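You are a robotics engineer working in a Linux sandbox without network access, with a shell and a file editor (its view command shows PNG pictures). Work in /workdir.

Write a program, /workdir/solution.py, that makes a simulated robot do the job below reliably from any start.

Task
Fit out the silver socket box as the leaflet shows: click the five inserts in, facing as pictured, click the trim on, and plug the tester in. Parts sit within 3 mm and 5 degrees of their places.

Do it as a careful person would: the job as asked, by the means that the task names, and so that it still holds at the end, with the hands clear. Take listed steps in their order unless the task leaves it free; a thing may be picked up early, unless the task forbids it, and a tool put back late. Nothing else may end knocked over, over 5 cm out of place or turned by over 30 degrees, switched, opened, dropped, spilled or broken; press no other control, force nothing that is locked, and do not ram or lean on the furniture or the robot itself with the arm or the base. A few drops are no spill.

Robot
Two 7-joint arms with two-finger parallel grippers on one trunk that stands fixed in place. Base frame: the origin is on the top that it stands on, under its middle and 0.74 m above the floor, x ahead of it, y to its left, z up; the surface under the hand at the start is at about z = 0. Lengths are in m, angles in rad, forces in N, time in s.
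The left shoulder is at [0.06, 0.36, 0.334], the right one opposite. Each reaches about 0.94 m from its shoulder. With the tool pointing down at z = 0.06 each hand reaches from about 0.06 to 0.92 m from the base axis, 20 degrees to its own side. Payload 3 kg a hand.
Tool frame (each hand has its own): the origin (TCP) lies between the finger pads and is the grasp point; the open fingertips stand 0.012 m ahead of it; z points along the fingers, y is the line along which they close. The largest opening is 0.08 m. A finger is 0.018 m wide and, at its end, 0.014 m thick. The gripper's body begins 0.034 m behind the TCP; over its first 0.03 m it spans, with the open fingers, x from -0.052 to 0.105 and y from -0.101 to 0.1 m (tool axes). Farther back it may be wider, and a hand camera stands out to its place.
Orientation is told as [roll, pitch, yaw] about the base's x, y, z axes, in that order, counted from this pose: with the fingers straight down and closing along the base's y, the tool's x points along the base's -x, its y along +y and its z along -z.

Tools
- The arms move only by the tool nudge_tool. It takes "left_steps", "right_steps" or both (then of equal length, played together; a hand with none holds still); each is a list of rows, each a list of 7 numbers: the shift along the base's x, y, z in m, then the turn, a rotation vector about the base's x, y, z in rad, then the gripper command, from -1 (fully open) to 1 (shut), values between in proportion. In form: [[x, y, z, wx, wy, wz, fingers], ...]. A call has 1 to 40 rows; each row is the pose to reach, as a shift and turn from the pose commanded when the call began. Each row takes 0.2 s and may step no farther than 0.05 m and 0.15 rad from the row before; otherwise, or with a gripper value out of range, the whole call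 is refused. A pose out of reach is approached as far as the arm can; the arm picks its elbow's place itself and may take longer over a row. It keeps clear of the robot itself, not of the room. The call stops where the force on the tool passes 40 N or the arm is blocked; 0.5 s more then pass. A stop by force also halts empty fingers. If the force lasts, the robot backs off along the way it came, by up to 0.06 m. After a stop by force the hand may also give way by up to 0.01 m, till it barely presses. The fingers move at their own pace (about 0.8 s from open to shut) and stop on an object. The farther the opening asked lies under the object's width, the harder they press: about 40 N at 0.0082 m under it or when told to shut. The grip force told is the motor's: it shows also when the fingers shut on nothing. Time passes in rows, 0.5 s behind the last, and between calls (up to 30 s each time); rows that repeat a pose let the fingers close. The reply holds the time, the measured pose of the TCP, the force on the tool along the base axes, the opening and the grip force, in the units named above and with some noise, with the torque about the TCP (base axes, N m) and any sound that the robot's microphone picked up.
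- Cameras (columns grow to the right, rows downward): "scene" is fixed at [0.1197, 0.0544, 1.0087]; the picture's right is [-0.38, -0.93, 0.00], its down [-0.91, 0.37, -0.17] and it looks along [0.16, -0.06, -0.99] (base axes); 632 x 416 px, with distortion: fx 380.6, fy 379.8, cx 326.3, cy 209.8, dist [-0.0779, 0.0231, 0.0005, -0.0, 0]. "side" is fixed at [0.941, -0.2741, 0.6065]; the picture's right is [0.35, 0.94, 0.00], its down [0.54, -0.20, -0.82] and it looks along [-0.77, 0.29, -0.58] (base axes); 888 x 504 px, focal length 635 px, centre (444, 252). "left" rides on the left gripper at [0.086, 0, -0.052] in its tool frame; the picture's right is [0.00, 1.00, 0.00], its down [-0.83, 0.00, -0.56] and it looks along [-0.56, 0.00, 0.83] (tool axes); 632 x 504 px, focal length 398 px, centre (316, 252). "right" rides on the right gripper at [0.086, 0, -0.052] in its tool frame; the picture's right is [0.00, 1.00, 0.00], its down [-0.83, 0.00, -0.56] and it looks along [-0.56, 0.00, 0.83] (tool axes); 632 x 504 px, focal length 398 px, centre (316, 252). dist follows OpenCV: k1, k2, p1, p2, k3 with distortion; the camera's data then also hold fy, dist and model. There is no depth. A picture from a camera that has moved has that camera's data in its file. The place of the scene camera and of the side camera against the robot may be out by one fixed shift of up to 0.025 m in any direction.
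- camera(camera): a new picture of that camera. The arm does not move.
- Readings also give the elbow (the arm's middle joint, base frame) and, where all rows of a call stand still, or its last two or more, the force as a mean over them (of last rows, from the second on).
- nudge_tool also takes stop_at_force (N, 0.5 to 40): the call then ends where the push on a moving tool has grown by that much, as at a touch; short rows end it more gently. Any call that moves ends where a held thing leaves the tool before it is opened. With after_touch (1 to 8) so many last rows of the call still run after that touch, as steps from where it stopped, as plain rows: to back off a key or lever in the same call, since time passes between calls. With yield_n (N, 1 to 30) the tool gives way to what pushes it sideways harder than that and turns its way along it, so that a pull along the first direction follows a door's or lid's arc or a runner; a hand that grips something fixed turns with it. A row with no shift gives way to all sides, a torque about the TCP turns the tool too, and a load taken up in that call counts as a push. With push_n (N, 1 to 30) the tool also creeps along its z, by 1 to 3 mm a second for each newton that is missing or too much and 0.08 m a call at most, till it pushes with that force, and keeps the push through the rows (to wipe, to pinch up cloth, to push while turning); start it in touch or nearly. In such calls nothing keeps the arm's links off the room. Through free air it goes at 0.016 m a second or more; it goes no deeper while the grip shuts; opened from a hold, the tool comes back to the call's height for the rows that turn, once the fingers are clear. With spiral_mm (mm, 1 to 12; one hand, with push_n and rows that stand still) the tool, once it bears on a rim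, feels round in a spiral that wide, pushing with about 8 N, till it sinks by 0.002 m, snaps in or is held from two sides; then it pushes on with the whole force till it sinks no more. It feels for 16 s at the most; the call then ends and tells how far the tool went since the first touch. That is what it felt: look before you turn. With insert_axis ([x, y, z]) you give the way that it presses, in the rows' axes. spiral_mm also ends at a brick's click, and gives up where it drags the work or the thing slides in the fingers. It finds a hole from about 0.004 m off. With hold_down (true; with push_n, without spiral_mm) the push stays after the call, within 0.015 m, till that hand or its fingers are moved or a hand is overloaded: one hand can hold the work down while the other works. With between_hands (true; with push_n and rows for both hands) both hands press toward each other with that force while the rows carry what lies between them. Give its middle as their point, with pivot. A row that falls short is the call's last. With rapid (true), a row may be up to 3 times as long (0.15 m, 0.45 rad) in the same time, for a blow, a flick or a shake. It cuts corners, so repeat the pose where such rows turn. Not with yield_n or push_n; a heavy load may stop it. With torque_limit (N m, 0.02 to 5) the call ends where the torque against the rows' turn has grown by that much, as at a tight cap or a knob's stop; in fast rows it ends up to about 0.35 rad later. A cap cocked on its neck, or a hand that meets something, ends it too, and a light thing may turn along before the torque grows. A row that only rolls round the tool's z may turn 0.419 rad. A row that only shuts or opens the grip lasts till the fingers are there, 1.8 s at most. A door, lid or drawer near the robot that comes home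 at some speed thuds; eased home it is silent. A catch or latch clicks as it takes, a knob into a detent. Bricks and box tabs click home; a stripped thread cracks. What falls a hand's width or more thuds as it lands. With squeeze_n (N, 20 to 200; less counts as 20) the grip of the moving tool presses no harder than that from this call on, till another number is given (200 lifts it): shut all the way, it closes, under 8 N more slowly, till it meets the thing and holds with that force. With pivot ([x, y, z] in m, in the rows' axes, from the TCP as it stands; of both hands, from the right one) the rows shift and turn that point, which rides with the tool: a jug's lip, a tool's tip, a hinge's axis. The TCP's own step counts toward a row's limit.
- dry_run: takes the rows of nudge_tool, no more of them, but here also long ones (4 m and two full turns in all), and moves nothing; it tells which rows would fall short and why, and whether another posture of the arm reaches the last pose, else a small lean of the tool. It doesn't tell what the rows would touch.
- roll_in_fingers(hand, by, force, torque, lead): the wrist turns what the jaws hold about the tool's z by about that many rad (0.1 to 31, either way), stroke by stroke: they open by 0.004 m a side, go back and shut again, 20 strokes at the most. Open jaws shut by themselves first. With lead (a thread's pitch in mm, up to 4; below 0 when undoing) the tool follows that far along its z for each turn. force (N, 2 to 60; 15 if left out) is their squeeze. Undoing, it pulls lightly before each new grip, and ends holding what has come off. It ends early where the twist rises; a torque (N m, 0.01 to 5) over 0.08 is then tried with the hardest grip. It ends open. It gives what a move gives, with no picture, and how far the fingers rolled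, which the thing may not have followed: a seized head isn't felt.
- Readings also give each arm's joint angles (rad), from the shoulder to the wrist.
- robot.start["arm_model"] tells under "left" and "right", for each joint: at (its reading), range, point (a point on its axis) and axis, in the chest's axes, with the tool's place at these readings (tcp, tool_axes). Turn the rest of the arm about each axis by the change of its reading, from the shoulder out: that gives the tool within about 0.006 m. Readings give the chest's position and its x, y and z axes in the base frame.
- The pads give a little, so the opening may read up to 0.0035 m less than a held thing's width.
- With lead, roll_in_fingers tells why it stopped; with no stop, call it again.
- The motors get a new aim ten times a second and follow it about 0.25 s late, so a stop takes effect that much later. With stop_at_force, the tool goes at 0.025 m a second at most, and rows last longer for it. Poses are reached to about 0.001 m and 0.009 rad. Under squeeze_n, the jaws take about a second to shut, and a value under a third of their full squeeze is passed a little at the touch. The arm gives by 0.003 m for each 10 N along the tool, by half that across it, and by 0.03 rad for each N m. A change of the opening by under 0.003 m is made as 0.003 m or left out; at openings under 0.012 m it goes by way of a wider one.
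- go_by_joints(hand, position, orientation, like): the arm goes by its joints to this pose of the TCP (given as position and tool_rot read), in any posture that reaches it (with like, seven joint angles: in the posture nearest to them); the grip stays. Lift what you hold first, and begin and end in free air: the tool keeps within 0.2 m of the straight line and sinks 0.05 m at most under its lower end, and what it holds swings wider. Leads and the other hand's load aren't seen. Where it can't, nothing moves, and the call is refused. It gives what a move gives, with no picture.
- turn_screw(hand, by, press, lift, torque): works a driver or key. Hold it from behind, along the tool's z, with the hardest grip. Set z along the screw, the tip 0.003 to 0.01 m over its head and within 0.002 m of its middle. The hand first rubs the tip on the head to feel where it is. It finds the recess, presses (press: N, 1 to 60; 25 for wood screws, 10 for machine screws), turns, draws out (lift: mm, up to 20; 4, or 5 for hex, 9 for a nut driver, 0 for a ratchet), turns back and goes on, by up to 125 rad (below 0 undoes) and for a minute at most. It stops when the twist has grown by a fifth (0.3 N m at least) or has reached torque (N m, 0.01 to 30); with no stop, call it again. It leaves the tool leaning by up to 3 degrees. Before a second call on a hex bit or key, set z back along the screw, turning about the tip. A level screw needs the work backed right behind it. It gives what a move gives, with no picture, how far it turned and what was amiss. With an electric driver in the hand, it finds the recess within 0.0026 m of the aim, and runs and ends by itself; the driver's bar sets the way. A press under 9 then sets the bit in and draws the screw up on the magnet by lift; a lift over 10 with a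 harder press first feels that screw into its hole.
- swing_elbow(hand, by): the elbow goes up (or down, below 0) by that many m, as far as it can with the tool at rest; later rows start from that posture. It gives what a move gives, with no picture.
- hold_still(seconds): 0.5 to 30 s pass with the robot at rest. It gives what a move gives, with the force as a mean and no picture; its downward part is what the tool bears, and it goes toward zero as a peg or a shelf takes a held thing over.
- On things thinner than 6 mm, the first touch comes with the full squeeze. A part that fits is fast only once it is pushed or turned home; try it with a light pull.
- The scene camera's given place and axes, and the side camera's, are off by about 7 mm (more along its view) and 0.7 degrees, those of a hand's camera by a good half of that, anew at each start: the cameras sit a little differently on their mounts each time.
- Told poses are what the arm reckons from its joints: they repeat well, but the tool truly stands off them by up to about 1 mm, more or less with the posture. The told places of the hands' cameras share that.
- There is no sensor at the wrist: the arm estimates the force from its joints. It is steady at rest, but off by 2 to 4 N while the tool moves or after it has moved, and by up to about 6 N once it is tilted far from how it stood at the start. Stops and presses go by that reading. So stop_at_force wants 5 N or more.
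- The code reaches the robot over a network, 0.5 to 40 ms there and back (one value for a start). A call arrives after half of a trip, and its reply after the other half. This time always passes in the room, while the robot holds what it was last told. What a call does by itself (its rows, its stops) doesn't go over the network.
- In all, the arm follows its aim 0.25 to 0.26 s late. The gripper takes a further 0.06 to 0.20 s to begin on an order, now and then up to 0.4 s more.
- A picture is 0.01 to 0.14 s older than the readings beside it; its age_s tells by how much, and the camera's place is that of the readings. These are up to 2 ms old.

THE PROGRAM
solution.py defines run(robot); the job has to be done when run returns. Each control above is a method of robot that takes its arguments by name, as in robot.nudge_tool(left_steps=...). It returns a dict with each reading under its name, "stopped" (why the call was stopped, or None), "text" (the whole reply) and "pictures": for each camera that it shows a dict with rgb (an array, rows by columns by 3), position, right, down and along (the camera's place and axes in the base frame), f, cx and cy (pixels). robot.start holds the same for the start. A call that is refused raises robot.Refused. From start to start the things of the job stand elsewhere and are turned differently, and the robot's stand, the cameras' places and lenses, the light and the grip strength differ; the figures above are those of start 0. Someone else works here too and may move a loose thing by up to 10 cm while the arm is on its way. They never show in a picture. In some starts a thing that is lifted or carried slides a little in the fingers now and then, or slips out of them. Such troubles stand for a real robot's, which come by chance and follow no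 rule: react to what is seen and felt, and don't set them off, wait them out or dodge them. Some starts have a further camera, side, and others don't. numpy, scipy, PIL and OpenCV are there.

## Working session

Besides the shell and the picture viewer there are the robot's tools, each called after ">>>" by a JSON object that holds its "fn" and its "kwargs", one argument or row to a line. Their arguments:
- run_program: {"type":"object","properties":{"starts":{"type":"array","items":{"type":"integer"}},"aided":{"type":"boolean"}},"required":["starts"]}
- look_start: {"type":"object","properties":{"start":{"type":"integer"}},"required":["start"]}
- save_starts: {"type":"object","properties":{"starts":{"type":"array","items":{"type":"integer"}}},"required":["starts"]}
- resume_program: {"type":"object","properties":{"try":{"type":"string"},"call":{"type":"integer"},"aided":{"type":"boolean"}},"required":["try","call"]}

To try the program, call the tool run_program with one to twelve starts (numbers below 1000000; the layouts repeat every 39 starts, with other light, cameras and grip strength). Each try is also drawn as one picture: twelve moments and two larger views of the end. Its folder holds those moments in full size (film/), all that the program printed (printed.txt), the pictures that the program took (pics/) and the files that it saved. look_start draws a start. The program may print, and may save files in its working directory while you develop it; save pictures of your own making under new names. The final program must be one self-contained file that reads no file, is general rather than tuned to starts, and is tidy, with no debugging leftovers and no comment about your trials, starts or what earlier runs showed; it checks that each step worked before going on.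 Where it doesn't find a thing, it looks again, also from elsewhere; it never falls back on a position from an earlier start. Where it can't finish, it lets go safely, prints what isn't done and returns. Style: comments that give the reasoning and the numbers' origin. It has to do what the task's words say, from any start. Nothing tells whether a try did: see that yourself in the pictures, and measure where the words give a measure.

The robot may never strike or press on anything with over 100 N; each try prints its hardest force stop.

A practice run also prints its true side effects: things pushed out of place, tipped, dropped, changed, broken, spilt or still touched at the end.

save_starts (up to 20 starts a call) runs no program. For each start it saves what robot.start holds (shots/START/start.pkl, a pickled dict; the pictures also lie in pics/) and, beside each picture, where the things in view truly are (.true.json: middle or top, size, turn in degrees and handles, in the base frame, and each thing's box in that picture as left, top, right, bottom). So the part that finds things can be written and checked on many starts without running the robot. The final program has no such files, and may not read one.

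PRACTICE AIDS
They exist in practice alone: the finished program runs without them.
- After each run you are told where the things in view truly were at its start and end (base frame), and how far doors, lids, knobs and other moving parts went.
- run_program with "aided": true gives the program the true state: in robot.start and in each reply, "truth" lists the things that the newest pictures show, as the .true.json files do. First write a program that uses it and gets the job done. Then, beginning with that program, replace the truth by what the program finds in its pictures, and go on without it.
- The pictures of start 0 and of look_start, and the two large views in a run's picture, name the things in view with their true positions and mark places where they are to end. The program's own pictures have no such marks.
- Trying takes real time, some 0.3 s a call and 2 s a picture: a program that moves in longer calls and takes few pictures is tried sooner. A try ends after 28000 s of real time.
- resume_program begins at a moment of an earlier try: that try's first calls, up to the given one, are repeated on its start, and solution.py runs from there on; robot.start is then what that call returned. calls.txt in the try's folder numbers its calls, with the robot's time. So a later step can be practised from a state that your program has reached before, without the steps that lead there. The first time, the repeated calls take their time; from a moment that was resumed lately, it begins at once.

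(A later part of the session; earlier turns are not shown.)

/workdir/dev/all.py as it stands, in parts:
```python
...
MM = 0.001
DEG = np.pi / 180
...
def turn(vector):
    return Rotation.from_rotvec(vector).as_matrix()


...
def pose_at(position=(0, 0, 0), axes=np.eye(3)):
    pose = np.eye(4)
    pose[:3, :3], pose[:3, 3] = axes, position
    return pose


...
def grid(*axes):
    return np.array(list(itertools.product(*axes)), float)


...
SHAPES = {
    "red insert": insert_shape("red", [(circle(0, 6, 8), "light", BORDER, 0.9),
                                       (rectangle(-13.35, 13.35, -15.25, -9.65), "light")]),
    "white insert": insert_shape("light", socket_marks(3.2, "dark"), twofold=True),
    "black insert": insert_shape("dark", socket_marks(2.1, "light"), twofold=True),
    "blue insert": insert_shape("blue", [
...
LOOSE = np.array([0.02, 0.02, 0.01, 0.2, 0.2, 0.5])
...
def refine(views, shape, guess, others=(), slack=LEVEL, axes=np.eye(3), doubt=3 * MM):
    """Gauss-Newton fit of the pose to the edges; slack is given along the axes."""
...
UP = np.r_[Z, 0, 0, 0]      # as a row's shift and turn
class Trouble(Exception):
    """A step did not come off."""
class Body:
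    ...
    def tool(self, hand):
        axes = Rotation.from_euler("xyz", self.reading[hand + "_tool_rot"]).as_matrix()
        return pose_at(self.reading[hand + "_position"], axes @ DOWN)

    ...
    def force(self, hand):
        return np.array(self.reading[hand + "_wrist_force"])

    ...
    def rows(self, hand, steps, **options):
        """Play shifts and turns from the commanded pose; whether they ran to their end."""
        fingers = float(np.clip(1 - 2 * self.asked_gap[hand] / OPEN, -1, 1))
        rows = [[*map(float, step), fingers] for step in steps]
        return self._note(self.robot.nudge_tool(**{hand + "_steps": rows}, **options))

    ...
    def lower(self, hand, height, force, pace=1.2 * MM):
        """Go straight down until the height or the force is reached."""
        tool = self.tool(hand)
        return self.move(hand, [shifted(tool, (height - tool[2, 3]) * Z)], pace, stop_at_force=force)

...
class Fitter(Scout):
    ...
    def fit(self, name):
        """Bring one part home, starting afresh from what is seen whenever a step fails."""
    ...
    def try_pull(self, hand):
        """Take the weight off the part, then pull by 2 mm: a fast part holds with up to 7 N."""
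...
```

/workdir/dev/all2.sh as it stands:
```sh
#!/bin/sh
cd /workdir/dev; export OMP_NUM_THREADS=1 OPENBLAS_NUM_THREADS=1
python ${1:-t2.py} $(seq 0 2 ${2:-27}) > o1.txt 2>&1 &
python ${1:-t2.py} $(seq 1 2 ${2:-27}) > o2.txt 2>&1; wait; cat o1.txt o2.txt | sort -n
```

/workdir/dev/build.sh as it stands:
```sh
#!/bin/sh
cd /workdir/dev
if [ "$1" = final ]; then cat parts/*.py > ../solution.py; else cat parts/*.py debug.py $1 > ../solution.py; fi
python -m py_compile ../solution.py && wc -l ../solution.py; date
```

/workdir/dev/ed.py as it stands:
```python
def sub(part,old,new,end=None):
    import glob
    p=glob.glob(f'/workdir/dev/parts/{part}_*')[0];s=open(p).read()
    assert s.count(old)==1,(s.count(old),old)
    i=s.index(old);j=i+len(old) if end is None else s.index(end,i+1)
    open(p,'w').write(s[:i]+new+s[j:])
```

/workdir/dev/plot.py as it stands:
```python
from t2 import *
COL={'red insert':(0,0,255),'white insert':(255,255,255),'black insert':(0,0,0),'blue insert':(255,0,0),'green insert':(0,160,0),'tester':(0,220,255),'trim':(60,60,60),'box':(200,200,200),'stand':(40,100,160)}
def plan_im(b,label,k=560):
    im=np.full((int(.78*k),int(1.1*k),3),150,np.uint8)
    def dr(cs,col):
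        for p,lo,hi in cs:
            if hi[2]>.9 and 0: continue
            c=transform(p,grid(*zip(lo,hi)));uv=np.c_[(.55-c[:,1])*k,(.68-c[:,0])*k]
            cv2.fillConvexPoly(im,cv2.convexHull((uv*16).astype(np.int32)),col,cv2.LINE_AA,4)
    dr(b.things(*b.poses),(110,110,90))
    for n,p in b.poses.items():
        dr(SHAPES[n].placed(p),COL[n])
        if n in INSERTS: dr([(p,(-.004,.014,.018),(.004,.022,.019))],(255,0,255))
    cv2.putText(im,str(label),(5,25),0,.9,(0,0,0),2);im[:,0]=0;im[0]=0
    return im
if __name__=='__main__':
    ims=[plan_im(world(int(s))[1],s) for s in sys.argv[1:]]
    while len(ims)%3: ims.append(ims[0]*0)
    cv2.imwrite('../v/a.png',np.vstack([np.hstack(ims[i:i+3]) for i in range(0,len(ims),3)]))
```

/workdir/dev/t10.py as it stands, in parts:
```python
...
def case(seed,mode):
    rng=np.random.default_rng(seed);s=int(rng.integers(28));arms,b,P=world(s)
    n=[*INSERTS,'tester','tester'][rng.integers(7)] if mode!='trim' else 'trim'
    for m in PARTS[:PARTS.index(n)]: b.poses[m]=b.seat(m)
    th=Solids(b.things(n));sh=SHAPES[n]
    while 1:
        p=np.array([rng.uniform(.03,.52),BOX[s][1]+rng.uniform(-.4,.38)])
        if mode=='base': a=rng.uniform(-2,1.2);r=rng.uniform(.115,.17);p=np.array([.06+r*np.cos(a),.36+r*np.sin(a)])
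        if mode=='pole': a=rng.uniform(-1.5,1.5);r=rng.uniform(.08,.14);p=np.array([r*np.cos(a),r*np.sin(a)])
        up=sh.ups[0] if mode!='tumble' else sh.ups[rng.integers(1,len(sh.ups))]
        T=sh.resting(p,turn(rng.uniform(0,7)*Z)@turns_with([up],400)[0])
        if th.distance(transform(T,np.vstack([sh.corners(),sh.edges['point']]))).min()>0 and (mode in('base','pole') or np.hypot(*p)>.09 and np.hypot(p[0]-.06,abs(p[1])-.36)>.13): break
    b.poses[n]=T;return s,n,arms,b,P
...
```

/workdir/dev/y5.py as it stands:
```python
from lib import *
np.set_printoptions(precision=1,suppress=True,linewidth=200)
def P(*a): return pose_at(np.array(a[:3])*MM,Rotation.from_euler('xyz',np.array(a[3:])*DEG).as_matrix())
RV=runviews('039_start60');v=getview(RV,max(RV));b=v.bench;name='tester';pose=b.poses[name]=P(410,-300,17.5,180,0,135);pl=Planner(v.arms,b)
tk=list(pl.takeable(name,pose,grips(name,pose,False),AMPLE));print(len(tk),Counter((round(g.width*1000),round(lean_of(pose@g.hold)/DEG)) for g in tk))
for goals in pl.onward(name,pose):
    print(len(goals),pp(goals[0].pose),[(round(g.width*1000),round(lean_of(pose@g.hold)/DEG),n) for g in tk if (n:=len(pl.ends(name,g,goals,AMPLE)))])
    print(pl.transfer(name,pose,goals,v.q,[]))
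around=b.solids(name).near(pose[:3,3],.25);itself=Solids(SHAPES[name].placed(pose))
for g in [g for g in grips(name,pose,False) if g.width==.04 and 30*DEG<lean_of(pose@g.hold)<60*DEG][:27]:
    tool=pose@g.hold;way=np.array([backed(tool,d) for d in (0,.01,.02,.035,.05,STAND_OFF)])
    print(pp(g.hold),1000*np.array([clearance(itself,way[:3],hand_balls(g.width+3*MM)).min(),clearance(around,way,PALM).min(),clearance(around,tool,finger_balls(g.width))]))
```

```bash
cd /workdir; head -c 29500 dev/parts/c_vision*
```

```text
# ------------------------------------------------------------------------------------- sight

Fit = namedtuple("Fit", "score pose")
NOTHING = Fit(0.0, None)
# How far a fit may leave its first guess: shifts, then turns.
LEVEL = np.array([0.02, 0.02, 0.4 * MM, 0.2 * DEG, 0.2 * DEG, 0.5])
RESTING = np.array([0.02, 0.02, 0.05 * MM, 0.05 * DEG, 0.05 * DEG, 0.5])
ALOFT = np.array([0.02, 0.02, 0.01, 0.2 * DEG, 0.2 * DEG, 0.5])
LOOSE = np.array([0.02, 0.02, 0.01, 0.2, 0.2, 0.5])
FIXED = np.array([MM, MM, 0.5 * MM, 0.002, 0.002, 0.004])
GUIDED = np.array([0.2 * MM, 0.2 * MM, 5 * MM, 0.0002, 0.0002, 0.002])
SLIDING = np.array([5 * MM, MM, 5 * MM, 0.001, 0.0005, 0.001])    # these two along the tool's axes
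SWINGING = np.array([5 * MM, MM, 5 * MM, 0.001, 0.2, 0.001])


def ramp(value, zero, one):
    return np.clip((value - zero) / (one - zero), 0, 1)


def best_of(fits):
    return max(fits, key=lambda fit: fit.score, default=NOTHING)


def told_pose(picture):
    axes = np.array([picture["right"], picture["down"], picture["along"]]).T
    return pose_at(picture["position"], turn(turn_vector(axes)))


class Camera:
    """A hand camera: its told pose on the tool, its error on its mount, its colour for the bench."""

    def __init__(self, on_tool):
        self.on_tool, self.mount, self.grey = on_tool, np.eye(4), None


class View:
    """One picture of a hand camera, with its colours given as shares of the bench's."""

    def __init__(self, picture, camera, gap, links):
        rgb = picture["rgb"].astype(np.float32)
        if camera.grey is None:
            camera.grey = np.median(rgb.reshape(-1, 3), axis=0)
        self.camera, self.rgb, self.f = camera, rgb / camera.grey, picture["f"]
        # The told centre counts from the corner of the first pixel, an array from its middle.
        self.centre = np.array([picture["cx"], picture["cy"]]) - 0.5
        self.size = np.array(rgb.shape[1::-1])
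        self.gap = gap
        self.place(told_pose(picture))
        # Of the arms' spheres, those within 65 degrees of the view's axis may be in the way.
        self.links = links[unit(links[:, :3] - self.eye) @ self.pose[:3, 2] > np.cos(65 * DEG)]
        self.likeness = self._likeness(cv2.GaussianBlur(self.rgb, (0, 0), 1))

    def place(self, told):
        """Set where the picture was taken, and with that the tool and the fingers that it shows."""
        self.told, self.tool = told, told @ inverse(self.camera.on_tool)
        self.fingers = [(self.tool @ pose_at(sign * self.gap / 2 * Y, np.diag([sign, sign, 1])),
                         np.multiply(low, MM), np.multiply(high, MM)) for sign in (1, -1)
                        for low, high in (((-10.5, -1, -8), (10.5, 16, 13.5)),
                                          ((-12, 5, -45), (12, 27, -6)))]

    @staticmethod
    def _likeness(rgb):
        """For each colour, how well each pixel agrees with it (0 to 1)."""
        hue, saturation, value = cv2.split(cv2.cvtColor(rgb, cv2.COLOR_RGB2HSV))
        maps = {name: ramp(np.abs((hue - middle + 180) % 360 - 180), 1.5 * width, width)
                * ramp(saturation, full - 0.18, full) * ramp(saturation * value, 0.06, 0.14)
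                for name, (middle, width, full) in HUES.items()}
        maps["wood"] *= ramp(saturation, 0.68, 0.55)
        maps["light"] = ramp(value, 0.6, 1.25) * ramp(saturation, 0.4, 0.25)
        maps["dark"] = ramp(value, 0.85, 0.6) * ramp(saturation * value, 0.3, 0.18)
        maps["any"] = np.ones_like(value)
        return np.array([maps[name] for name in COLOURS], np.float32)

    @property
    def pose(self):
        return self.told @ self.camera.mount

    @property
    def eye(self):
        return self.pose[:3, 3]

    def project(self, points):
        local = (points - self.eye) @ self.pose[:3, :3]
        return self.centre + self.f * local[..., :2] / np.maximum(local[..., 2:], MM)

    def shows(self, points, cuboids=()):
        pixels = self.project(points)
        inside = ((pixels > 4) & (pixels < self.size - 5)).all(-1)
        sights, centres = points - self.eye, self.links[:, :3] - self.eye
        ahead = unit(sights) @ centres.T
        behind_arm = (((centres ** 2).sum(1) - ahead ** 2 < self.links[:, 3] ** 2)
                      & (ahead < np.linalg.norm(sights, axis=1, keepdims=True))).any(1)
        return inside & ~behind_arm & ~Solids([*self.fingers, *cuboids]).hide(points, self.eye)

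    @staticmethod
    def sample(image, pixels):
        flat = np.clip(pixels, -9, 9999).astype(np.float32).reshape(len(pixels), -1, 2)
        values = cv2.remap(image, flat, None, cv2.INTER_LINEAR, borderMode=cv2.BORDER_REPLICATE)
        return values.reshape(pixels.shape[:-1] + image.shape[2:])


def edges_of(shape, pose, eye):
    """The edge samples that face the eye, in the base frame; "other" points across the edge."""
    own_eye = transform(inverse(pose), eye[None])[0]
    edges = shape.edges.copy()
    sight = unit(own_eye - edges["point"])
    first, second = (edges["face"] * sight).sum(1), (edges["other"] * sight).sum(1)
    outline = edges["kind"] == OUTLINE
    across = unit(np.cross(edges["along"], sight))
    outward = edges["other"] + outline[:, None] * edges["face"]
    edges["other"] = across * np.sign((across * outward).sum(1, keepdims=True))
    edges["point"] += edges["radius"][:, None] * edges["other"]
    end_on = np.abs((edges["along"] * sight).sum(1)) > 0.985
    edges = edges[np.where(outline, first * second < 0, first > 0.15) & ~end_on]
    edges = edges[~Solids(shape.placed(np.eye(4), -1.3 * MM)).hide(edges["point"], own_eye)]
    edges["point"] = transform(pose, edges["point"])
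    for key in ("along", "other"):
        edges[key] = edges[key] @ pose[:3, :3].T
    return edges


def patches_of(shape, pose, eye):
    """The colour samples that face the eye, and the share of area that each stands for."""
    own_eye = transform(inverse(pose), eye[None])[0]
    weight = (shape.patches["face"] * unit(own_eye - shape.patches["point"])).sum(1)
    keep = weight > 0.15
    keep[keep] = ~Solids(shape.placed(np.eye(4), -0.3 * MM)).hide(shape.patches["point"][keep],
                                                                  own_eye)
    patches = shape.patches[keep]
    patches["point"] = transform(pose, patches["point"])
    return patches, weight[keep]


def on_pins(edges):
    return edges["detail"] & (edges["kind"] == OUTLINE)


def gloom(rgb, *size):
    """Where all within that size is dark. There a thing may be lighter or darker than its ground."""
    return cv2.dilate(rgb.mean(2), np.ones(size)) < 0.55


Match = namedtuple("Match", "edges gradient miss trust")


def match(view, shape, pose, others, reach):
    """Look across each expected edge, up to reach pixels, for the edge in the picture.

    Gives for each sample the pixels that it moves per metre, how many pixels away the picture's
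    edge lies, and how clear that is (0 to 1)."""
    edges = edges_of(shape, pose, view.eye)
    edges = edges[view.shows(edges["point"], others)]
    if not len(edges):
        return Match(edges, np.zeros((0, 3)), np.zeros(0), np.zeros(0))
    pixels = view.project(edges["point"])
    flow = (view.project(edges["point"][:, None] + 1e-5 * np.eye(3)) - pixels[:, None]) / 1e-5
    along = unit((edges["along"][..., None] * flow).sum(1))
    across = along[:, ::-1] * [1, -1]
    across *= np.sign(((edges["other"][..., None] * flow).sum(1) * across).sum(1, keepdims=True))
    steps = np.arange(-np.ceil(reach) - 3, np.ceil(reach) + 3.1, 0.5)
    strips = (pixels[:, None, None] + steps[:, None, None] * across[:, None, None]
              + np.arange(-1.5, 2)[:, None] * along[:, None, None])
    profile = cv2.GaussianBlur(view.sample(view.rgb, strips).mean(2), (11, 1), 1.4)
    slopes = np.gradient(profile, 0.5, axis=1)
    drop = -(slopes * MIXES[edges["colour"]][:, None]).sum(2)
    either = (edges["colour"] == ANY)[:, None] | (edges["kind"] == OUTLINE)[:, None] & gloom(profile, 1, 11)
    response = np.where((edges["kind"] == STROKE)[:, None], np.gradient(drop, 0.5, axis=1),
                        np.where(either, np.sqrt((slopes ** 2).mean(2)), drop))
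    before, here, after = response[:, 4:-6], response[:, 5:-5], response[:, 6:-4]
    steps = steps[5:-5]
    peaks = np.where((here >= before) & (here > after), np.maximum(here, 0), 0)
    # The glint down the middle of a pin must not outbid its faint outline.
    bids = np.minimum(peaks, np.where(on_pins(edges), 0.05, np.inf)[:, None])
    pick = np.arange(len(edges)), (bids * np.exp(-1.5 * (steps / reach) ** 2)).argmax(1)
    bend = np.minimum(before[pick] - 2 * here[pick] + after[pick], -1e-9)
    miss = steps[pick[1]] + np.clip(0.25 * (before[pick] - after[pick]) / bend, -0.5, 0.5)
    # The cameras' grain makes slopes of up to about 0.01 a pixel.
    return Match(edges, (flow * across[:, None]).sum(2), miss, ramp(peaks[pick], 0.01, 0.035))


def equations(found, centre, reach):
    """Weighted rows that tie a small shift, and turn about the centre, to the edges' misses."""
    weight = np.sqrt(found.trust) / (1 + (found.miss / (0.5 * reach)) ** 2)
    # A wide search would take one side of a pin, or the glint on it, for the other side.
    weight[on_pins(found.edges)] *= reach < 2.1
    rows = np.c_[found.gradient, np.cross(found.edges["point"] - centre, found.gradient)]
    return rows * weight[:, None], found.miss * weight


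def reaches(view, pose, doubt):
    """Ever shorter search widths, in pixels, for a pose that may be out by doubt."""
    first = doubt * view.f / np.linalg.norm(pose[:3, 3] - view.eye)
    return np.r_[np.geomspace(max(first, 3), 2, 5), 2]


def refine(views, shape, guess, others=(), slack=LEVEL, axes=np.eye(3), doubt=3 * MM):
    """Gauss-Newton fit of the pose to the edges; slack is given along the axes."""
    pose, prior = guess, np.kron(np.eye(2), axes.T) / slack[:, None]
    for widths in zip(*[reaches(view, guess, doubt) for view in views]):
        parts = [equations(match(view, shape, pose, others, reach), pose[:3, 3], reach)
                 for view, reach in zip(views, widths)]
        rows, wanted = map(np.concatenate, zip((prior, prior @ offset(pose, guess)), *parts))
        pose = stepped(pose, np.linalg.solve(rows.T @ rows, rows.T @ wanted))
    return Fit(agreement(views, shape, pose, others), pose)


def colour_agreement(views, shape, pose, others):
    """How well the colours agree (0 to 1), and the largest share of the thing that a view shows."""
    total = count = share = 0.0
    for view in views:
        patches, weight = patches_of(shape, pose, view.eye)
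        shown = weight * view.shows(patches["point"], others)
        columns, rows = np.clip(view.project(patches["point"]).round(), 0, view.size - 1).T
        total += shown @ view.likeness[patches["colour"], rows.astype(int), columns.astype(int)]
        count += shown.sum()
        share = max(share, shown.sum() / max(weight.sum(), 1e-9))
    return total / max(count, 1e-9), share


def agreement(views, shape, pose, others=(), error=0.6 * MM):
    """How well outline, details and colours agree with the pictures (0 to 1)."""
    hits, detail = [], []
    for view in views:
        # Shape and pose are allowed the error, and the picture's edges about a pixel.
        tolerance = np.hypot(0.9, error * view.f / np.linalg.norm(pose[:3, 3] - view.eye))
        found = match(view, shape, pose, others, 2 * tolerance)
        hits.append(found.trust * np.exp(-0.5 * (found.miss / tolerance) ** 2))
        detail.append(found.edges["detail"])
    hits, detail = np.concatenate(hits), np.concatenate(detail)
    colours, share = colour_agreement(views, shape, pose, others)
    weight = 1.0 + detail
    return hits @ weight / (weight.sum() + 2) * np.sqrt(colours) * ramp(share, 0.1, 0.4)


def turns_with(ups, step, span=360):
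    """Axes for a thing that has one of the ups on top, for every heading."""
    tips = [Rotation.align_vectors([Z], [up])[0].as_matrix() for up in ups]
    return [turn(yaw * DEG * Z) @ tip for tip in tips for yaw in np.arange(0, span, step)]


def search(view, shape, turns, place, radius, cell, others=(), floor=0.0):
    """Slide the shape, in each of the turns, over a plan view about the place."""
    poses = [shape.resting(place, axes, floor) for axes in turns]
    level = transform(poses[0], shape.corners())[:, 2].max()
    if view.eye[2] < level + 0.04:
        return []       # from so low there is no plan view
    slide = int(radius / cell)
    spread = int((np.linalg.norm(shape.corners(), axis=1).max() + 0.035) / cell)
    span = np.arange(-slide - spread, slide + spread + 1) * cell
    points = grid(place[0] + span, place[1] + span, [level])
    pixels = view.project(points).reshape(len(span), len(span), 2)
    shown = view.shows(points, others).reshape(len(span), len(span))
    plan = view.sample(cv2.GaussianBlur(view.rgb, (0, 0), 0.8), pixels)
    # Sixteen maps a colour for its edges by direction, and one for the colour itself. What is
    # hidden speaks neither for nor against a pose.
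    maps = np.zeros((len(COLOURS), 17) + shown.shape, np.float32)
    for colour in {*shape.edges["colour"], *shape.patches["colour"]}:
        slopes = np.array(np.gradient(plan @ MIXES[colour]))
        steepness = np.hypot(*slopes) + 1e-6
        either = (colour == ANY) | (COLOURS[colour] == "dark") & gloom(plan, 3, 3)
        for k in range(16):
            drop = -(np.cos(k * np.pi / 8) * slopes[0] + np.sin(k * np.pi / 8) * slopes[1])
            drop = np.where(either, np.abs(drop), drop)
            maps[colour, k] = cv2.blur(ramp(drop, 0.02, 0.07) * (drop / steepness) ** 4, (2, 2))
        maps[colour, 16] = view.sample(view.likeness[colour], pixels)
    maps[..., ~shown] = 0.3
    windows = np.lib.stride_tricks.sliding_window_view(maps, (2 * slide + 1,) * 2, axis=(2, 3))
    eye = view.eye

    def on_plan(points):
        return eye[:2] + (points - eye)[:, :2] * (level - eye[2]) / (points - eye)[:, 2:]

    def cells(points):
        found = np.round((on_plan(points) - place[:2]) / cell).astype(int)
        return tuple(np.clip(found + spread, 0, 2 * spread).T)

    fits = []
    for pose in poses:
        edges, (patches, weight) = edges_of(shape, pose, eye), patches_of(shape, pose, eye)
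        if not len(edges) or not len(patches):
            continue
        at = on_plan(edges["point"])
        across = (on_plan(edges["point"] + 1e-4 * edges["along"]) - at)[:, ::-1] * [1, -1]
        outward = on_plan(edges["point"] + 1e-4 * edges["other"]) - at
        across *= np.sign((across * outward).sum(1, keepdims=True))
        way = np.round(np.arctan2(across[:, 1], across[:, 0]) * 8 / np.pi).astype(int) % 16
        total = windows[(edges["colour"], way, *cells(edges["point"]))].mean(0)
        total = total + np.tensordot((weight / weight.sum()).astype(np.float32),
                                     windows[(patches["colour"], 16, *cells(patches["point"]))], 1)
        best = np.array(np.unravel_index(total.argmax(), total.shape))
        fits.append(Fit(total.max() / 2, shifted(pose, np.r_[(best - slide) * cell, 0])))
    return fits


def distinct(fits, count):
    """The best so many fits that differ from each other."""
    kept = []
    for fit in sorted(fits, key=lambda fit: -fit.score):
        if not any(near(fit.pose, other.pose, 0.01, 22 * DEG) for other in kept):
            kept.append(fit)
            if len(kept) == count:
                break
    return kept


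def spots(views, colours, others, least, level):
    """Places at that level where all views that show them have a part-sized blot of the colours."""
    xs, ys = np.arange(-0.06, 0.75, 4 * MM), np.arange(-0.72, 0.72, 4 * MM)
    points = grid(xs, ys, [level]).reshape(len(xs), len(ys), 3)

    def plan_of(view, colour):
        if colour != "light":
            return view.sample(view.likeness[COLOURS.index(colour)], view.project(points))
        # Under a lamp the bench is as light as a white part is elsewhere, but over a wider area.
        light = view.sample(cv2.blur(view.rgb, (3, 3)), view.project(points)).min(2) + 0.01
        bench = np.maximum(cv2.morphologyEx(light, cv2.MORPH_OPEN, np.ones((19, 19))), 0.6)
        return ramp(light / bench, 1.15, 1.6)

    plans = [np.where(view.shows(points.reshape(-1, 3), others).reshape(len(xs), -1),
                      np.max([plan_of(view, colour) for colour in colours], axis=0), np.nan)
             for view in views]
    plan = np.fmin.reduce(plans)
    plan = cv2.blur(np.nan_to_num(plan), (9, 9)) - 0.6 * cv2.blur(np.nan_to_num(plan, nan=0.5), (25, 25))
    places = []
    while plan.max() > least and len(places) < 3:
        i, j = np.unravel_index(plan.argmax(), plan.shape)
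        places.append(points[i, j])
        plan[max(i - 10, 0):i + 11, max(j - 10, 0):j + 11] = 0
    return places


def evidence(views, shape, fit, others):
    """A fit's agreement beyond chance, summed over the edges that the pictures show.

    No picture speaks against pins that would be hidden or would stick in another thing, so the
    score alone would favour such poses."""
    if fit.pose is None:
        return 0
    shown = sum(len(match(view, shape, fit.pose, others, 2).edges) for view in views)
    buried = np.mean(Solids(others).distance(transform(fit.pose, shape.corners())) < -4 * MM)
    return (fit.score - buried - 0.3) * shown


def best_twin(views, shape, fit, others, slack):
    """Try the poses that look nearly the same: quarter turns or, for long things, a bar's width along."""
    upright = np.eye(3)[np.abs(fit.pose[2, :3]).argmax()]
    axis = upright if shape is SHAPES["tester"] else Z
    changes = [pose_at(axes=turn(k * DEG * axis)) for k in (90, 180, 270)]
    if shape in (SHAPES["trim"], SHAPES["box"]):
        changes = [pose_at(x * MM * X) for x in (-6, 6)]
    twins = [refine(views, shape, fit.pose @ change, others, slack) for change in changes]
    return max([fit, *twins], key=lambda f: evidence(views, shape, f, others) + 1.5 * (f is fit))


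def as_lying(views, shape, fit, others):
    """Hold a free fit to how things can lie: level, or else propped up by something."""
    def borne(fit, sunk):
        touching = Solids(others).distance(transform(fit.pose, shape.edges["point"])).min() < doubt
        return Fit(fit.score - 0.3 * (not touching or shape.bottom(fit.pose) < -sunk), fit.pose)

    # Distance shows worst. If a known floor is near, the thing is slid onto it along the sight.
    sight = fit.pose[:3, 3] - views[0].eye
    doubt = 3 * MM + 0.025 * np.linalg.norm(sight)
    choices = [(0.06, borne(fit, doubt))]
    if shape.lean(fit.pose) < 12 * DEG:
        righting = np.cross(fit.pose[:3, :3] @ shape.nearest_up(fit.pose), Z)
        level = refine(views, shape, stepped(fit.pose, np.r_[0, 0, 0, righting]), others, ALOFT)
        choices.append((0.03, borne(level, 0)))
        for floor in (0, REST_TOP) if shape is SHAPES["trim"] else (0,):
            height = shape.bottom(level.pose) - floor
            if abs(height) < 2 * doubt and unit(sight)[2] < -0.3:
                guess = shifted(level.pose, -sight * height / sight[2])
                choices.append((0, refine(views, shape, guess, others, RESTING)))
    return max(choices, key=lambda choice: choice[1].score - choice[0])[1]


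def find_resting(view, shape, place, others):
    fits = search(view, shape, turns_with(shape.ups[:1], 10), place, 0.03, 1.5 * MM, others)
    fit = best_of(refine([view], shape, f.pose, others) for f in distinct(fits, 3))
    return best_twin([view], shape, fit, others, LEVEL) if fit.score > 0.3 else fit


def find_tumbled(views, shape, place, others, floor=0.0):
    """For a thing that leans on something: any of 60 evenly spread own directions may be up."""
    heights, angles = np.linspace(-1, 1, 60), np.arange(60) * np.pi * (3 - np.sqrt(5))
    ups = np.c_[np.sqrt(1 - heights ** 2)[:, None] * np.c_[np.cos(angles), np.sin(angles)], heights]
    turns, fits = turns_with([*shape.ups, *ups], 15), []
    for view in views:
        for fit in distinct(search(view, shape, turns, place, 0.036, 1.8 * MM, others, floor), 16):
            fit = refine([view], shape, fit.pose, others, LOOSE, doubt=5 * MM)
            fits.append(refine(views, shape, fit.pose, others, LOOSE, doubt=5 * MM))
    fits = [as_lying(views, shape, fit, others) for fit in distinct(fits, 16)]
    if not fits:
        return NOTHING
    return refit(views, shape, max(fits, key=lambda f: evidence(views, shape, f, others)).pose, others)


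def find_long(views, shape, turns, others=(), floor=0.0):
    """Search the whole work area for the box or the trim."""
    return best_of(best_twin([view], shape, refine([view], shape, fit.pose, others, doubt=6 * MM),
                             others, LEVEL) for view in views
                   for fit in sorted(search(view, shape, turns, (0.33, 0), 0.33, 3 * MM, others, floor),
                                     key=lambda fit: -fit.score)[:3])


def find_leaflet(views):
    """The pose of the middle of the leaflet's foot, by where its print shows as dark blots."""
    blots = []
    for view in views:
        grey = np.log(view.rgb.mean(2) + 0.05)
        paper = cv2.morphologyEx(cv2.blur(grey, (3, 3)), cv2.MORPH_CLOSE, np.ones((35, 35)))
        ink = ramp(paper - grey, 0.25, 0.6).astype(np.float32)
        blots.append(cv2.GaussianBlur(ink, (0, 0), 5) - cv2.GaussianBlur(ink, (0, 0), 16))

    def best(trials):
        points = INK @ (turn(trials[:, 2:] * Z) @ FACING).swapaxes(1, 2)
        points = (points + trials[:, None] * [1, 1, 0]).swapaxes(0, 1)
        total = count = 0
        for view, blot in zip(views, blots):
            shown = np.array([view.shows(row) for row in points])
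            total = total + (view.sample(blot, view.project(points)) * shown).sum(0)
            count = count + shown.sum(0)
        score = total / (count + 10)
        return score.max(), trials[score.argmax()]

    _, trial = best(grid(np.arange(0.38, 0.68, 0.01), np.arange(-0.4, 0.44, 0.01),
                         np.arange(-20, 21, 4) * DEG))
    for step in (3 * MM, MM):
        score, trial = best(trial + grid(*[np.arange(-4, 5)] * 3) * [step, step, 4 * step])
    return Fit(score, pose_at([*trial[:2], 0], turn(trial[2] * Z) @ FACING))


def find_about(view, shape, guess, others=(), slack=LEVEL):
    """Fit a thing whose turn is known, and its place to within 2 cm."""
    fits = search(view, shape, [guess[:3, :3]], guess[:3, 3], 0.02, 1.5 * MM, others, shape.bottom(guess))
    return refine([view], shape, fits[0].pose if fits else guess, others, slack)


def refit(views, shape, pose, others):
    """Fit a thing anew where it was."""
    fit = best_twin(views, shape, refine(views, shape, pose, others, LOOSE), others, LOOSE)
    return as_lying(views, shape, fit, others)


def find_seated(view, shape, guesses, others):
    """Fit a part in a seat, which only lets it stand proud, unless it clearly lies otherwise.

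    Joints and mirrorings about a seated part blur its edges, hence the larger error allowed."""
    def best(fits):
        return best_of(Fit(agreement([view], shape, pose, others, 1.2 * MM), pose) for _, pose in fits)

    guided = best(refine([view], shape, guess, others, GUIDED) for guess in guesses)
    free = best(refit([view], shape, guess, others) for guess in guesses)
    if free.score < guided.score + 0.03:
        return guided
    quarters = np.round(offset(guided.pose, free.pose)[5] / (90 * DEG))
    if quarters:
        turned = pose_at(axes=turn(quarters * 90 * DEG * Z))
        guided = best(refine([view], shape, guess @ turned, others, GUIDED) for guess in guesses)
    return free if guided.score < min(free.score - 0.1, 0.72) else guided


def find_held(view, shape, hold, others, may_swing):
    """Fit a part between the pads, where it can slide along them and swing about their axis.

    One picture shows a swing poorly, so the part is taken to sit as it did unless a slide fits
    better, and to have swung only if that fits better still."""
    def rated(pose):
        return Fit(agreement([view], shape, pose, others, 0.25 * MM), pose)

    def fit_from(pose, slack, doubt):
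        return rated(refine([view], shape, pose, others, slack, view.tool[:3, :3], doubt).pose)

    def best(swings, slack):
        slides = 5 * MM * np.arange(-1, 2)
        trials = grid(slides, slides + 3 * MM, swings) if kept.score < 0.6 else ()
        guesses = [view.tool @ pose_at((x, 0, z), turn(swing * Y)) @ inverse(hold)
                   for x, z, swing in [(0, 0, 0), *trials]]
        fit = best_of([fit_from(kept.pose, slack, MM)]
                      + [fit_from(guess, slack, 3 * MM) for guess in guesses])
        return best_of([fit, fit_from(fit.pose, slack, MM)])

    kept = rated(view.tool @ inverse(hold))
    fits = [kept, best([0], SLIDING),
            best((-0.3, -0.1, 0.1, 0.3), SWINGING) if may_swing else NOTHING]
    return fits[np.argmax([fit.score for fit in fits] - np.array([0, 0.02, 0.07]))]


def find(name, view, others):
    """Search a picture for a loose thing that has its usual side up."""
    shape, solids = SHAPES[name], Solids(others)
    if name == "trim":
        fits = [refit([view], shape, fit.pose, others) for floor in (REST_TOP, FACE_TOP)
                if (fit := find_long([view], shape, turns_with([Z], 2, 180), others, floor)).score]
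    else:
        fits = [find_resting(view, shape, place, others)
                for place in spots([view], [shape.colour], others, 0.35, 0.03)]
    return best_of(fit for fit in fits if fit.score and solids.distance(
        transform(fit.pose, shape.patches["point"])).mean() > 2 * MM)


def witnesses(views, place, others):
    """The nearest three of the views that show the place."""
    return sorted((view for view in views if view.shows(place[None], others)[0]),
                  key=lambda view: np.linalg.norm(place - view.eye))[:3]


def find_fallen(name, views, others):
    """Poses in which a thing that fell might lie, each rated by its evidence."""
    shape, fits, tried = SHAPES[name], [], []
    if name == "trim":
        turns = turns_with([Z], 2, 180) + turns_with([unit(Z + 0.8 * Y)], 3)
        fits = [refit([view], shape, fit.pose, others) for view in views for floor in (0, 0.025, 0.05)
                if (fit := find_long([view], shape, turns, others, floor)).score]
    else:
        mixes = [shape.colour], ["dark"], [shape.colour, "dark"]
        for floor, colours in itertools.product((0, BOX_TOP), mixes if name in INSERTS else mixes[:1]):
            for place in spots(views, colours, others, 0.1, floor + 0.025):
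                if ((not floor or Solids(others).distance(place) < 0.045)
                        and all(np.linalg.norm(place - other) > 0.02 for other in tried)):
                    tried.append(place)
                    fits.append(find_tumbled(witnesses(views, place, others), shape, place, others, floor))
    return [Fit(evidence(witnesses(views, fit.pose[:3, 3], ()), shape, fit, others), fit.pose)
            for fit in fits if fit.score]


def confirm(views, shape, pose, others):
    """Fit a doubtful find to views from several sides; gives its pose if they bear it out."""
    views = witnesses(views, pose[:3, 3], ())
    fits = [refit(views, shape, refit([view], shape, pose, others).pose, others) for view in views]
    if len(shape.ups) > 1:
        fits.append(find_tumbled(views, shape, pose[:3, 3], others, max(shape.bottom(pose), 0)))
    fit = max(fits, key=lambda f: evidence(views, shape, f, others), default=NOTHING)
    # With so many poses to choose from, dark clutter can agree by up to 0.55.
    return fit.pose if fit.score > 0.6 and evidence(views, shape, fit, others) > 30 else None


def calibrate(views, box):
    """Fit the box's pose and the camera's error on its mount to views from several sides.

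    The mount's error turns with the hand while the box stays, which tells the two apart."""
    camera, shape, guess = views[0].camera, SHAPES["box"], box
    # The box is screwed flat to the bench, and seems to leave it only by the arm's own errors.
    # A hand camera is out by about 4 mm and 0.4 degrees.
    prior = np.diag(1 / np.r_[0.02, 0.02, 0.05 * MM, 0.3 * DEG, 0.3 * DEG, 0.1,
                              [4 * MM] * 3, [0.4 * DEG] * 3])
    seen = [find_about(view, shape, box, slack=LOOSE).pose for view in views]
    for reach in (3, 4, 3, 2, 2):
        parts = [(prior, prior @ np.r_[offset(box, guess), offset(camera.mount, np.eye(4))])]
        for view, pose in zip(views, seen):
            found = match(view, shape, pose, (), reach)
            rows, wanted = equations(found, pose[:3, 3], reach)
            own = equations(found, view.eye, reach)[0] @ np.kron(np.eye(2), view.told[:3, :3])
            parts.append((np.c_[rows, -own], wanted + rows @ offset(box, pose)))
        rows, wanted = map(np.concatenate, zip(*parts))
        step = np.linalg.solve(rows.T @ rows, rows.T @ wanted)
        box, camera.mount = stepped(box, step[:6]), stepped(camera.mount, step[6:])
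        seen = [box] * len(views)
    return Fit(agreement(views, shape, box, error=MM), box)
```

```bash
cd /workdir/dev; cp -r parts parts_v5; cat > e.py <<'EOF'
from ed import sub
sub('g','''    def try_pull(self, hand):''','''    def try_pull(self, hand):
        """Take the weight off the part, then pull lightly: a loose one comes along."""
        body = self.body
        for _ in range(3):
            body.rows(hand, [body.force(hand)[2] * 0.25 * MM * UP])
        height = body.tool(hand)[2, 3]
        body.rows(hand, np.outer(np.arange(1, 13), 0.5 * MM * UP), stop_at_force=7)
        if body.tool(hand)[2, 3] > height + 4 * MM:
            body.lower(hand, height, 10)
            raise Trouble("it has not clicked in")

''',end='    def check_seated')
sub('e','''return [(X, 40, 0, grid([0], (0, 8, -8), (2, 9, -7))),''','''return [(X, 40, 0, grid([0], (0, 8, -8, 12, -12), (2, 9, -7))),''')
sub('c','''    """Try the poses that look nearly the same: quarter turns or, for long things, a bar's width along."""''','''    """Try the poses that look nearly the same: quarter turns or, for long things, a bar's width along.

    The trim may also have one side on its rest and one on the bench, which rolls it by 13 degrees."""''')
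sub('c','''    twins = [refine(views, shape, fit.pose @ change''','''    if shape is SHAPES["trim"] and slack is LOOSE:
        changes += [pose_at(axes=turn(roll * DEG * X)) for roll in (-13, 13)]
    twins = [refine(views, shape, fit.pose @ change''')
EOF
python e.py; sh build.sh; python y5.py 2>&1 | head -8 | cut -c1-400; cat reg.py; cat reg.txt | head -40
```

```text
2200 ../solution.py
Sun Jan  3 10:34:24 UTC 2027
170 Counter({(40, 25): 32, (40, 15): 28, (40, 45): 20, (40, 35): 18, (36, 15): 12, (36, 25): 12, (40, 0): 10, (40, 55): 10, (36, 35): 8, (36, 45): 8, (36, 0): 6, (36, 55): 6})
2 [250.   77.3  68.5   0.    0.  -89.9] []
None
64 [ 410.  -300.    17.8   90.     0.     0. ] [(40, 55, 27), (40, 55, 27)]
None
[  0.    1.7  -0.5   0.   35.  -90. ] [ 1.2 19.9  3.8]
[  0.    1.7   6.5   0.   35.  -90. ] [ 1.2 12.9 -3.2]
[  0.    1.7  -9.5   0.   35.  -90. ] [ 1.2 28.9 12.8]
from lib import *
import os
D={}
for d in sorted(glob.glob('../runs/*/views.pkl')):
    d=d.split('/')[2]
    if int(d[:3])>=19 and 'find black insert' in open(f'../runs/{d}/log.txt').read(): D[int(d.split('start')[1])]=d
for s in map(int,sys.argv[1:]):
    if s not in D: continue
    RV=runviews(D[s]);ks=sorted(RV);T=truth(s)
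    late={RV[k][1][1]:RV[k][1][4] for k in ks};V=[getview(RV,k,s) for k in ks[:4]]
    for v in V: v.camera.mount=late[v.hand]
    b=getview(RV,ks[-1],s).bench;b.poses={'box':b.poses['box']};b.rest=None;w=''
    for name in ("trim", "stand", "tester", *sorted(INSERTS, key=lambda n: "black" in n)):
        fits=[find(name, view, b.things()) for view in V];fit=best_of(fits);t=tpose(T,name)
        if fit.score>SURE: b.poses[name]=fit.pose
        bad=lambda f:t is not None and f.pose is not None and np.abs(err(name,f.pose,t)).max()>6
        w+=f' {name[:4]} {fit.score:.2f}'+('!!'+str(err(name,fit.pose,t)) if bad(fit) else '')+''.join(f'?{f.score:.2f}' for f in fits if f.score>.5 and bad(f))
    print(s,w,flush=True)
0  trim 0.97 stan 0.92 test 0.90 red  0.93 whit 0.84 blue 0.92 gree 0.93 blac 0.88
1  trim 0.98 stan 0.89 test 0.83 red  0.93 whit 0.91 blue 0.87 gree 0.92 blac 0.92
2  trim 0.97 stan 0.91 test 0.85 red  0.96 whit 0.85 blue 0.84 gree 0.94 blac 0.93
3  trim 0.97 stan 0.83 test 0.89 red  0.95 whit 0.93 blue 0.86 gree 0.94 blac 0.91
4  trim 0.97 stan 0.80 test 0.83 red  0.92 whit 0.81 blue 0.88 gree 0.90 blac 0.91
5  trim 0.98 stan 0.81 test 0.82 red  0.96 whit 0.80 blue 0.88 gree 0.88 blac 0.93
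6  trim 0.98 stan 0.85 test 0.81 red  0.96 whit 0.85 blue 0.91 gree 0.91 blac 0.93
7  trim 0.98 stan 0.88 test 0.86 red  0.95 whit 0.84 blue 0.86 gree 0.95 blac 0.94
8  trim 0.98 stan 0.87 test 0.87 red  0.96 whit 0.76 blue 0.90 gree 0.90 blac 0.89?0.51
9  trim 0.97 stan 0.84 test 0.76 red  0.94 whit 0.84 blue 0.91 gree 0.91 blac 0.94
10  trim 0.96 stan 0.83 test 0.93 red  0.93 whit 0.89 blue 0.92 gree 0.89 blac 0.92
11  trim 0.97 stan 0.73 test 0.76!![  3.3  -3.3  -4.5 -13.   -0.6  -0.4]?0.62?0.76?0.58 red  0.95 whit 0.87 blue 0.88 gree 0.88 blac 0.88
12  trim 0.97 stan 0.89 test 0.80 red  0.96 whit 0.89 blue 0.83 gree 0.93 blac 0.89
13  trim 0.97 stan 0.85 test 0.79 red  0.96 whit 0.81 blue 0.92 gree 0.91 blac 0.93
14  trim 0.97 stan 0.83 test 0.86 red  0.95 whit 0.90 blue 0.90 gree 0.94 blac 0.89
15  trim 0.96 stan 0.82 test 0.80 red  0.92 whit 0.85 blue 0.90 gree 0.90 blac 0.94
16  trim 0.97 stan 0.85 test 0.87 red  0.96 whit 0.92 blue 0.90 gree 0.94 blac 0.90
17  trim 0.98 stan 0.89 test 0.82 red  0.95 whit 0.74 blue 0.91 gree 0.95 blac 0.90
18  trim 0.97 stan 0.88 test 0.90 red  0.93 whit 0.84 blue 0.89 gree 0.95 blac 0.88
19  trim 0.97?0.81 stan 0.88 test 0.82 red  0.95 whit 0.91 blue 0.90 gree 0.94 blac 0.95
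20  trim 0.97 stan 0.87 test 0.83 red  0.94 whit 0.87 blue 0.87 gree 0.95 blac 0.77
21  trim 0.97 stan 0.80 test 0.75 red  0.94 whit 0.83 blue 0.84 gree 0.93 blac 0.93
22  trim 0.98 stan 0.91 test 0.83 red  0.96 whit 0.86 blue 0.88 gree 0.94 blac 0.88
23  trim 0.98 stan 0.86 test 0.85 red  0.93 whit 0.91 blue 0.89 gree 0.95 blac 0.89
24  trim 0.96 stan 0.92 test 0.84 red  0.93 whit 0.83 blue 0.89 gree 0.93 blac 0.91
25  trim 0.96 stan 0.78 test 0.83 red  0.95 whit 0.82 blue 0.90 gree 0.80 blac 0.87
26  trim 0.96 stan 0.85 test 0.85 red  0.92 whit 0.84 blue 0.85 gree 0.95 blac 0.91
27  trim 0.96 stan 0.72 test 0.48!![  1.9   0.7 -16.7  12.1 -64.9 -87.4] red  0.93 whit 0.89 blue 0.83 gree 0.95 blac 0.90
```

```bash
cd /workdir/dev; cat > e.py <<'EOF'
from ed import sub
sub('e','''grid([0], (0, 8, -8, 12, -12), (2, 9, -7))),''','''grid([0], (0, 8, -8, 12, -12), (2, 9, -7, -12))),''')
EOF
python e.py; sh build.sh; sed -i "s/    n=\[\*INSERTS,'tester','tester'\]\[rng.integers(7)\] if mode!='trim' else 'trim'/    n=[*INSERTS,'tester','tester'][rng.integers(7)] if mode!='trim' else 'trim'\n    if mode=='pins': n='tester'/; s/        T=sh.resting(p,turn/        if mode=='pins': up=-Z\n        T=sh.resting(p,turn/" t10.py; time MODE=pins timeout 560 sh all2.sh t10.py 13
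```

```text
2200 ../solution.py
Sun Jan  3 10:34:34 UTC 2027
0 L23 tester [428.5 336.9  17.5 180.    0.   63.3] r0.369 l35/55 l45/45  2s
1 L13 tester [ 495.7 -162.6   17.5  180.     0.  -159.5] r0.478 r35/55 r45/45  2s
2 L23 tester [ 176.3  260.1   17.5 -180.     0.  -143.1] r0.153 r15/15 l55/35 r45/45  6s
3 L22 tester [ 76.1  62.8  17.5 180.    0.   12.1] r0.298 r25/25 r55/35 r45/45  15s
4 L20 tester [ 280.6  336.5   17.5 -180.    -0.  -147.6] r0.222 l55/35 r45/45+  2s
5 L18 tester [ 349.7 -142.1   17.5  180.     0.    -5.6] r0.362 l35/55 r45/45  3s
6 L12 tester [198.2 -37.1  17.5 180.    0.  -29.8] r0.351 l0/0 r35/55 r45/45  11s
7 L26 tester [469.6 280.   17.5 180.    0.  -89.7] r0.417 l35/55+ l45/45  3s
8 L20 tester [ 456.2 -120.    17.5  180.    -0.    -4.4] r0.463 r0/0 r55/35 r45/45  6s
9 L11 tester [170.5  45.5  17.5 180.   -0.  131.8] r0.333 r25/25 r35/55 l45/45  7s
10 L21 tester [ 281.3 -269.    17.5  180.     0.    96.4] r0.239 r55/35 l45/45  2s
11 L3 tester [210.8 -26.1  17.5 180.    0.   85.8] r0.366 r0/0 r35/55 r45/45  14s
12 L17 tester [ 493.9 -277.3   17.5 -180.     0.  -108.1] r0.442 r55/35 r45/45  2s
13 L25 tester [449.1 407.6  17.5 180.    0.  -75.1] r0.392 r35/55+ l45/45  3s
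real	0m46.933s
user	1m18.268s
sys	0m0.621s
```

```bash
cd /workdir/dev; time timeout 570 sh all2.sh reg.py | cut -c1-200
```

```text
0  trim 0.97 stan 0.92 test 0.90 red  0.93 whit 0.84 blue 0.92 gree 0.93 blac 0.88
1  trim 0.98 stan 0.89 test 0.83 red  0.93 whit 0.91 blue 0.87 gree 0.92 blac 0.92
2  trim 0.98 stan 0.91 test 0.85 red  0.96 whit 0.85 blue 0.84 gree 0.94 blac 0.93
3  trim 0.97 stan 0.83 test 0.89 red  0.95 whit 0.93 blue 0.86 gree 0.94 blac 0.91
4  trim 0.97 stan 0.80 test 0.83 red  0.92 whit 0.81 blue 0.88 gree 0.90 blac 0.91
5  trim 0.98 stan 0.81 test 0.82 red  0.96 whit 0.80 blue 0.88 gree 0.88 blac 0.93
6  trim 0.98 stan 0.85 test 0.81 red  0.96 whit 0.85 blue 0.91 gree 0.91 blac 0.93
7  trim 0.98 stan 0.88 test 0.86 red  0.95 whit 0.84 blue 0.86 gree 0.95 blac 0.94
8  trim 0.98 stan 0.87 test 0.87 red  0.96 whit 0.76 blue 0.90 gree 0.90 blac 0.89?0.51
9  trim 0.97 stan 0.84 test 0.76 red  0.94 whit 0.84 blue 0.91 gree 0.91 blac 0.94
10  trim 0.96 stan 0.83 test 0.93 red  0.93 whit 0.89 blue 0.92 gree 0.89 blac 0.92
11  trim 0.97 stan 0.73 test 0.76!![  3.3  -3.3  -4.5 -13.   -0.6  -0.4]?0.62?0.76?0.58 red  0.95 whit 0.87 blue 0.88 gree 0.88 blac 0.88
12  trim 0.97 stan 0.89 test 0.80 red  0.96 whit 0.89 blue 0.83 gree 0.93 blac 0.89
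13  trim 0.97 stan 0.85 test 0.79 red  0.96 whit 0.81 blue 0.92 gree 0.91 blac 0.93
14  trim 0.97 stan 0.83 test 0.86 red  0.95 whit 0.90 blue 0.90 gree 0.94 blac 0.89
15  trim 0.96 stan 0.82 test 0.80 red  0.92 whit 0.85 blue 0.90 gree 0.90 blac 0.94
16  trim 0.97 stan 0.85 test 0.87 red  0.96 whit 0.92 blue 0.90 gree 0.94 blac 0.90
17  trim 0.98 stan 0.89 test 0.82 red  0.95 whit 0.74 blue 0.91 gree 0.95 blac 0.90
18  trim 0.97 stan 0.88 test 0.90 red  0.93 whit 0.84 blue 0.89 gree 0.95 blac 0.88
19  trim 0.97?0.81 stan 0.88 test 0.82 red  0.95 whit 0.91 blue 0.90 gree 0.94 blac 0.95
20  trim 0.97 stan 0.87 test 0.83 red  0.94 whit 0.87 blue 0.87 gree 0.95 blac 0.77
21  trim 0.97 stan 0.80 test 0.75 red  0.94 whit 0.83 blue 0.84 gree 0.93 blac 0.93
22  trim 0.98 stan 0.88 test 0.82 red  0.96 whit 0.87 blue 0.89 gree 0.93 blac 0.90
23  trim 0.98 stan 0.86 test 0.85 red  0.93 whit 0.91 blue 0.89 gree 0.95 blac 0.89
24  trim 0.96 stan 0.90 test 0.81 red  0.93 whit 0.83 blue 0.90 gree 0.91 blac 0.90
25  trim 0.96 stan 0.78 test 0.83 red  0.95 whit 0.82 blue 0.90 gree 0.80 blac 0.87
26  trim 0.96 stan 0.87 test 0.85 red  0.90 whit 0.84 blue 0.87 gree 0.94 blac 0.91
27  trim 0.96 stan 0.72 test 0.48!![  1.9   0.7 -16.7  12.1 -64.9 -87.4] red  0.93 whit 0.89 blue 0.83 gree 0.95 blac 0.90
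real	7m11.303s
user	12m27.869s
sys	1m24.058s
```

```bash
cd /workdir/dev; time timeout 570 sh all2.sh t2.py | cut -c1-220
```

```text
0 red :r0/0  whit:l0/0  blac:l15/15+  blue:r0/0+  gree:r15/15  trim:r0/0  test:r0/0 r45/45  9s
1 red :r0/0  whit:r0/0  blac:l15/15  blue:r0/0+  gree:r0/0  trim:r0/0  test:r45/45  4s
2 red :l15/15+  whit:r0/0+  blac:r25/25  blue:r0/0  gree:r0/0  trim:l0/0  test:l35/55  6s
3 red :l0/0  whit:r0/0+  blac:l15/15  blue:r0/0  gree:l0/0  trim:l0/0tight  test:l45/45  5s
4 red :r0/0  whit:r15/15  blac:l15/15+  blue:r0/0+  gree:r0/0  trim:r0/0  test:l0/0 l35/55+  8s
5 red :r15/15  whit:r25/25+  blac:r0/0  blue:r0/0+  gree:r15/15+  trim:r0/0  test:r35/35 l25/65  8s
6 red :l0/0+  whit:r0/0  blac:r25/25  blue:r0/0  gree:l0/0  trim:r0/0  test:l15/15 r45/45  7s
7 red :r15/15  whit:r0/0++  blac:l15/15  blue:r0/0+  gree:r0/0  trim:r0/0  test:r45/45  6s
8 red :r0/0  whit:l0/0  blac:r0/0  blue:r0/0  gree:r25/25  trim:l0/0  test:l35/55+  5s
9 red :l15/15+  whit:r0/0  blac:l0/0  blue:l0/0  gree:r15/15  trim:r0/0  test:l15/15 r45/45  15s
10 red :r15/15  whit:r0/0+  blac:l15/15  blue:l0/0  gree:r65/65+  trim:l0/0  test:l0/0+ r35/55  16s
11 red :l0/0  whit:l0/0  blac:r0/0  blue:r0/0  gree:r15/15  trim:l15/15  test:l0/13 r45/45  9s
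12 red :l15/15  whit:r0/0  blac:l0/0  blue:r15/15  gree:r0/0+  trim:r0/0+  test:r15/15 l45/45+  18s
13 red :r0/0+  whit:r15/15  blac:l15/15  blue:l35/35  gree:r0/0  trim:r0/0  test:l25/65  7s
14 red :l0/0  whit:r0/0  blac:l15/15  blue:r15/15  gree:r15/15+  trim:l0/0 l0/0  test:l35/55  8s
15 red :r15/15  whit:r0/0  blac:l0/0  blue:r0/0  gree:l15/15  trim:r0/0  test:r15/15 l45/45  11s
16 red :r0/0  whit:r25/25  blac:l25/25  blue:r0/0+  gree:r25/25  trim:r0/0  test:r45/45  6s
17 red :l0/0  whit:r0/0  blac:r0/0  blue:r0/0  gree:l0/0  trim:r0/0  test:r0/0 r35/55  10s
18 red :l15/15+  whit:r0/0  blac:r0/0  blue:r15/15+  gree:r15/15+  trim:r0/0  test:l0/0 l35/55  15s
19 red :r0/0  whit:r0/0  blac:l0/0  blue:r15/15+  gree:r15/15+  trim:r0/0  test:l0/0 l35/55+  15s
20 red :l15/15+  whit:r0/0+  blac:l0/0+  blue:r0/0  gree:r15/15+  trim:l0/0  test:r45/45  7s
21 red :r0/0  whit:l45/45  blac:r0/0  blue:r0/0+  gree:r0/0+  trim:l0/0  test:l25/65+  7s
22 red :l15/15  whit:r0/0  blac:r0/0  blue:r0/0  gree:r0/0+  trim:r0/0  test:r0/0 l45/45  13s
23 red :r0/0  whit:r0/0  blac:l0/0+  blue:r25/25+  gree:l45/45  trim:l0/0  test:l35/55  6s
24 red :l0/0+  whit:r0/0  blac:r15/15  blue:r0/0+  gree:r35/35  trim:l0/0  test:l0/0 r45/45  13s
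25 red :r15/15  whit:r15/15+  blac:r0/0  blue:l15/15  gree:r15/15  trim:r0/0  test:r0/0 r45/45  11s
26 red :l25/25  whit:r0/0  blac:l0/0  blue:l0/0  gree:r0/0  trim:r0/0  test:r45/45  5s
27 red :l0/0  whit:l15/15  blac:r15/15  blue:l0/0  gree:r15/15  trim:l0/0  test:l0/31+  6s
real	2m17.315s
user	4m9.636s
sys	0m2.198s
```

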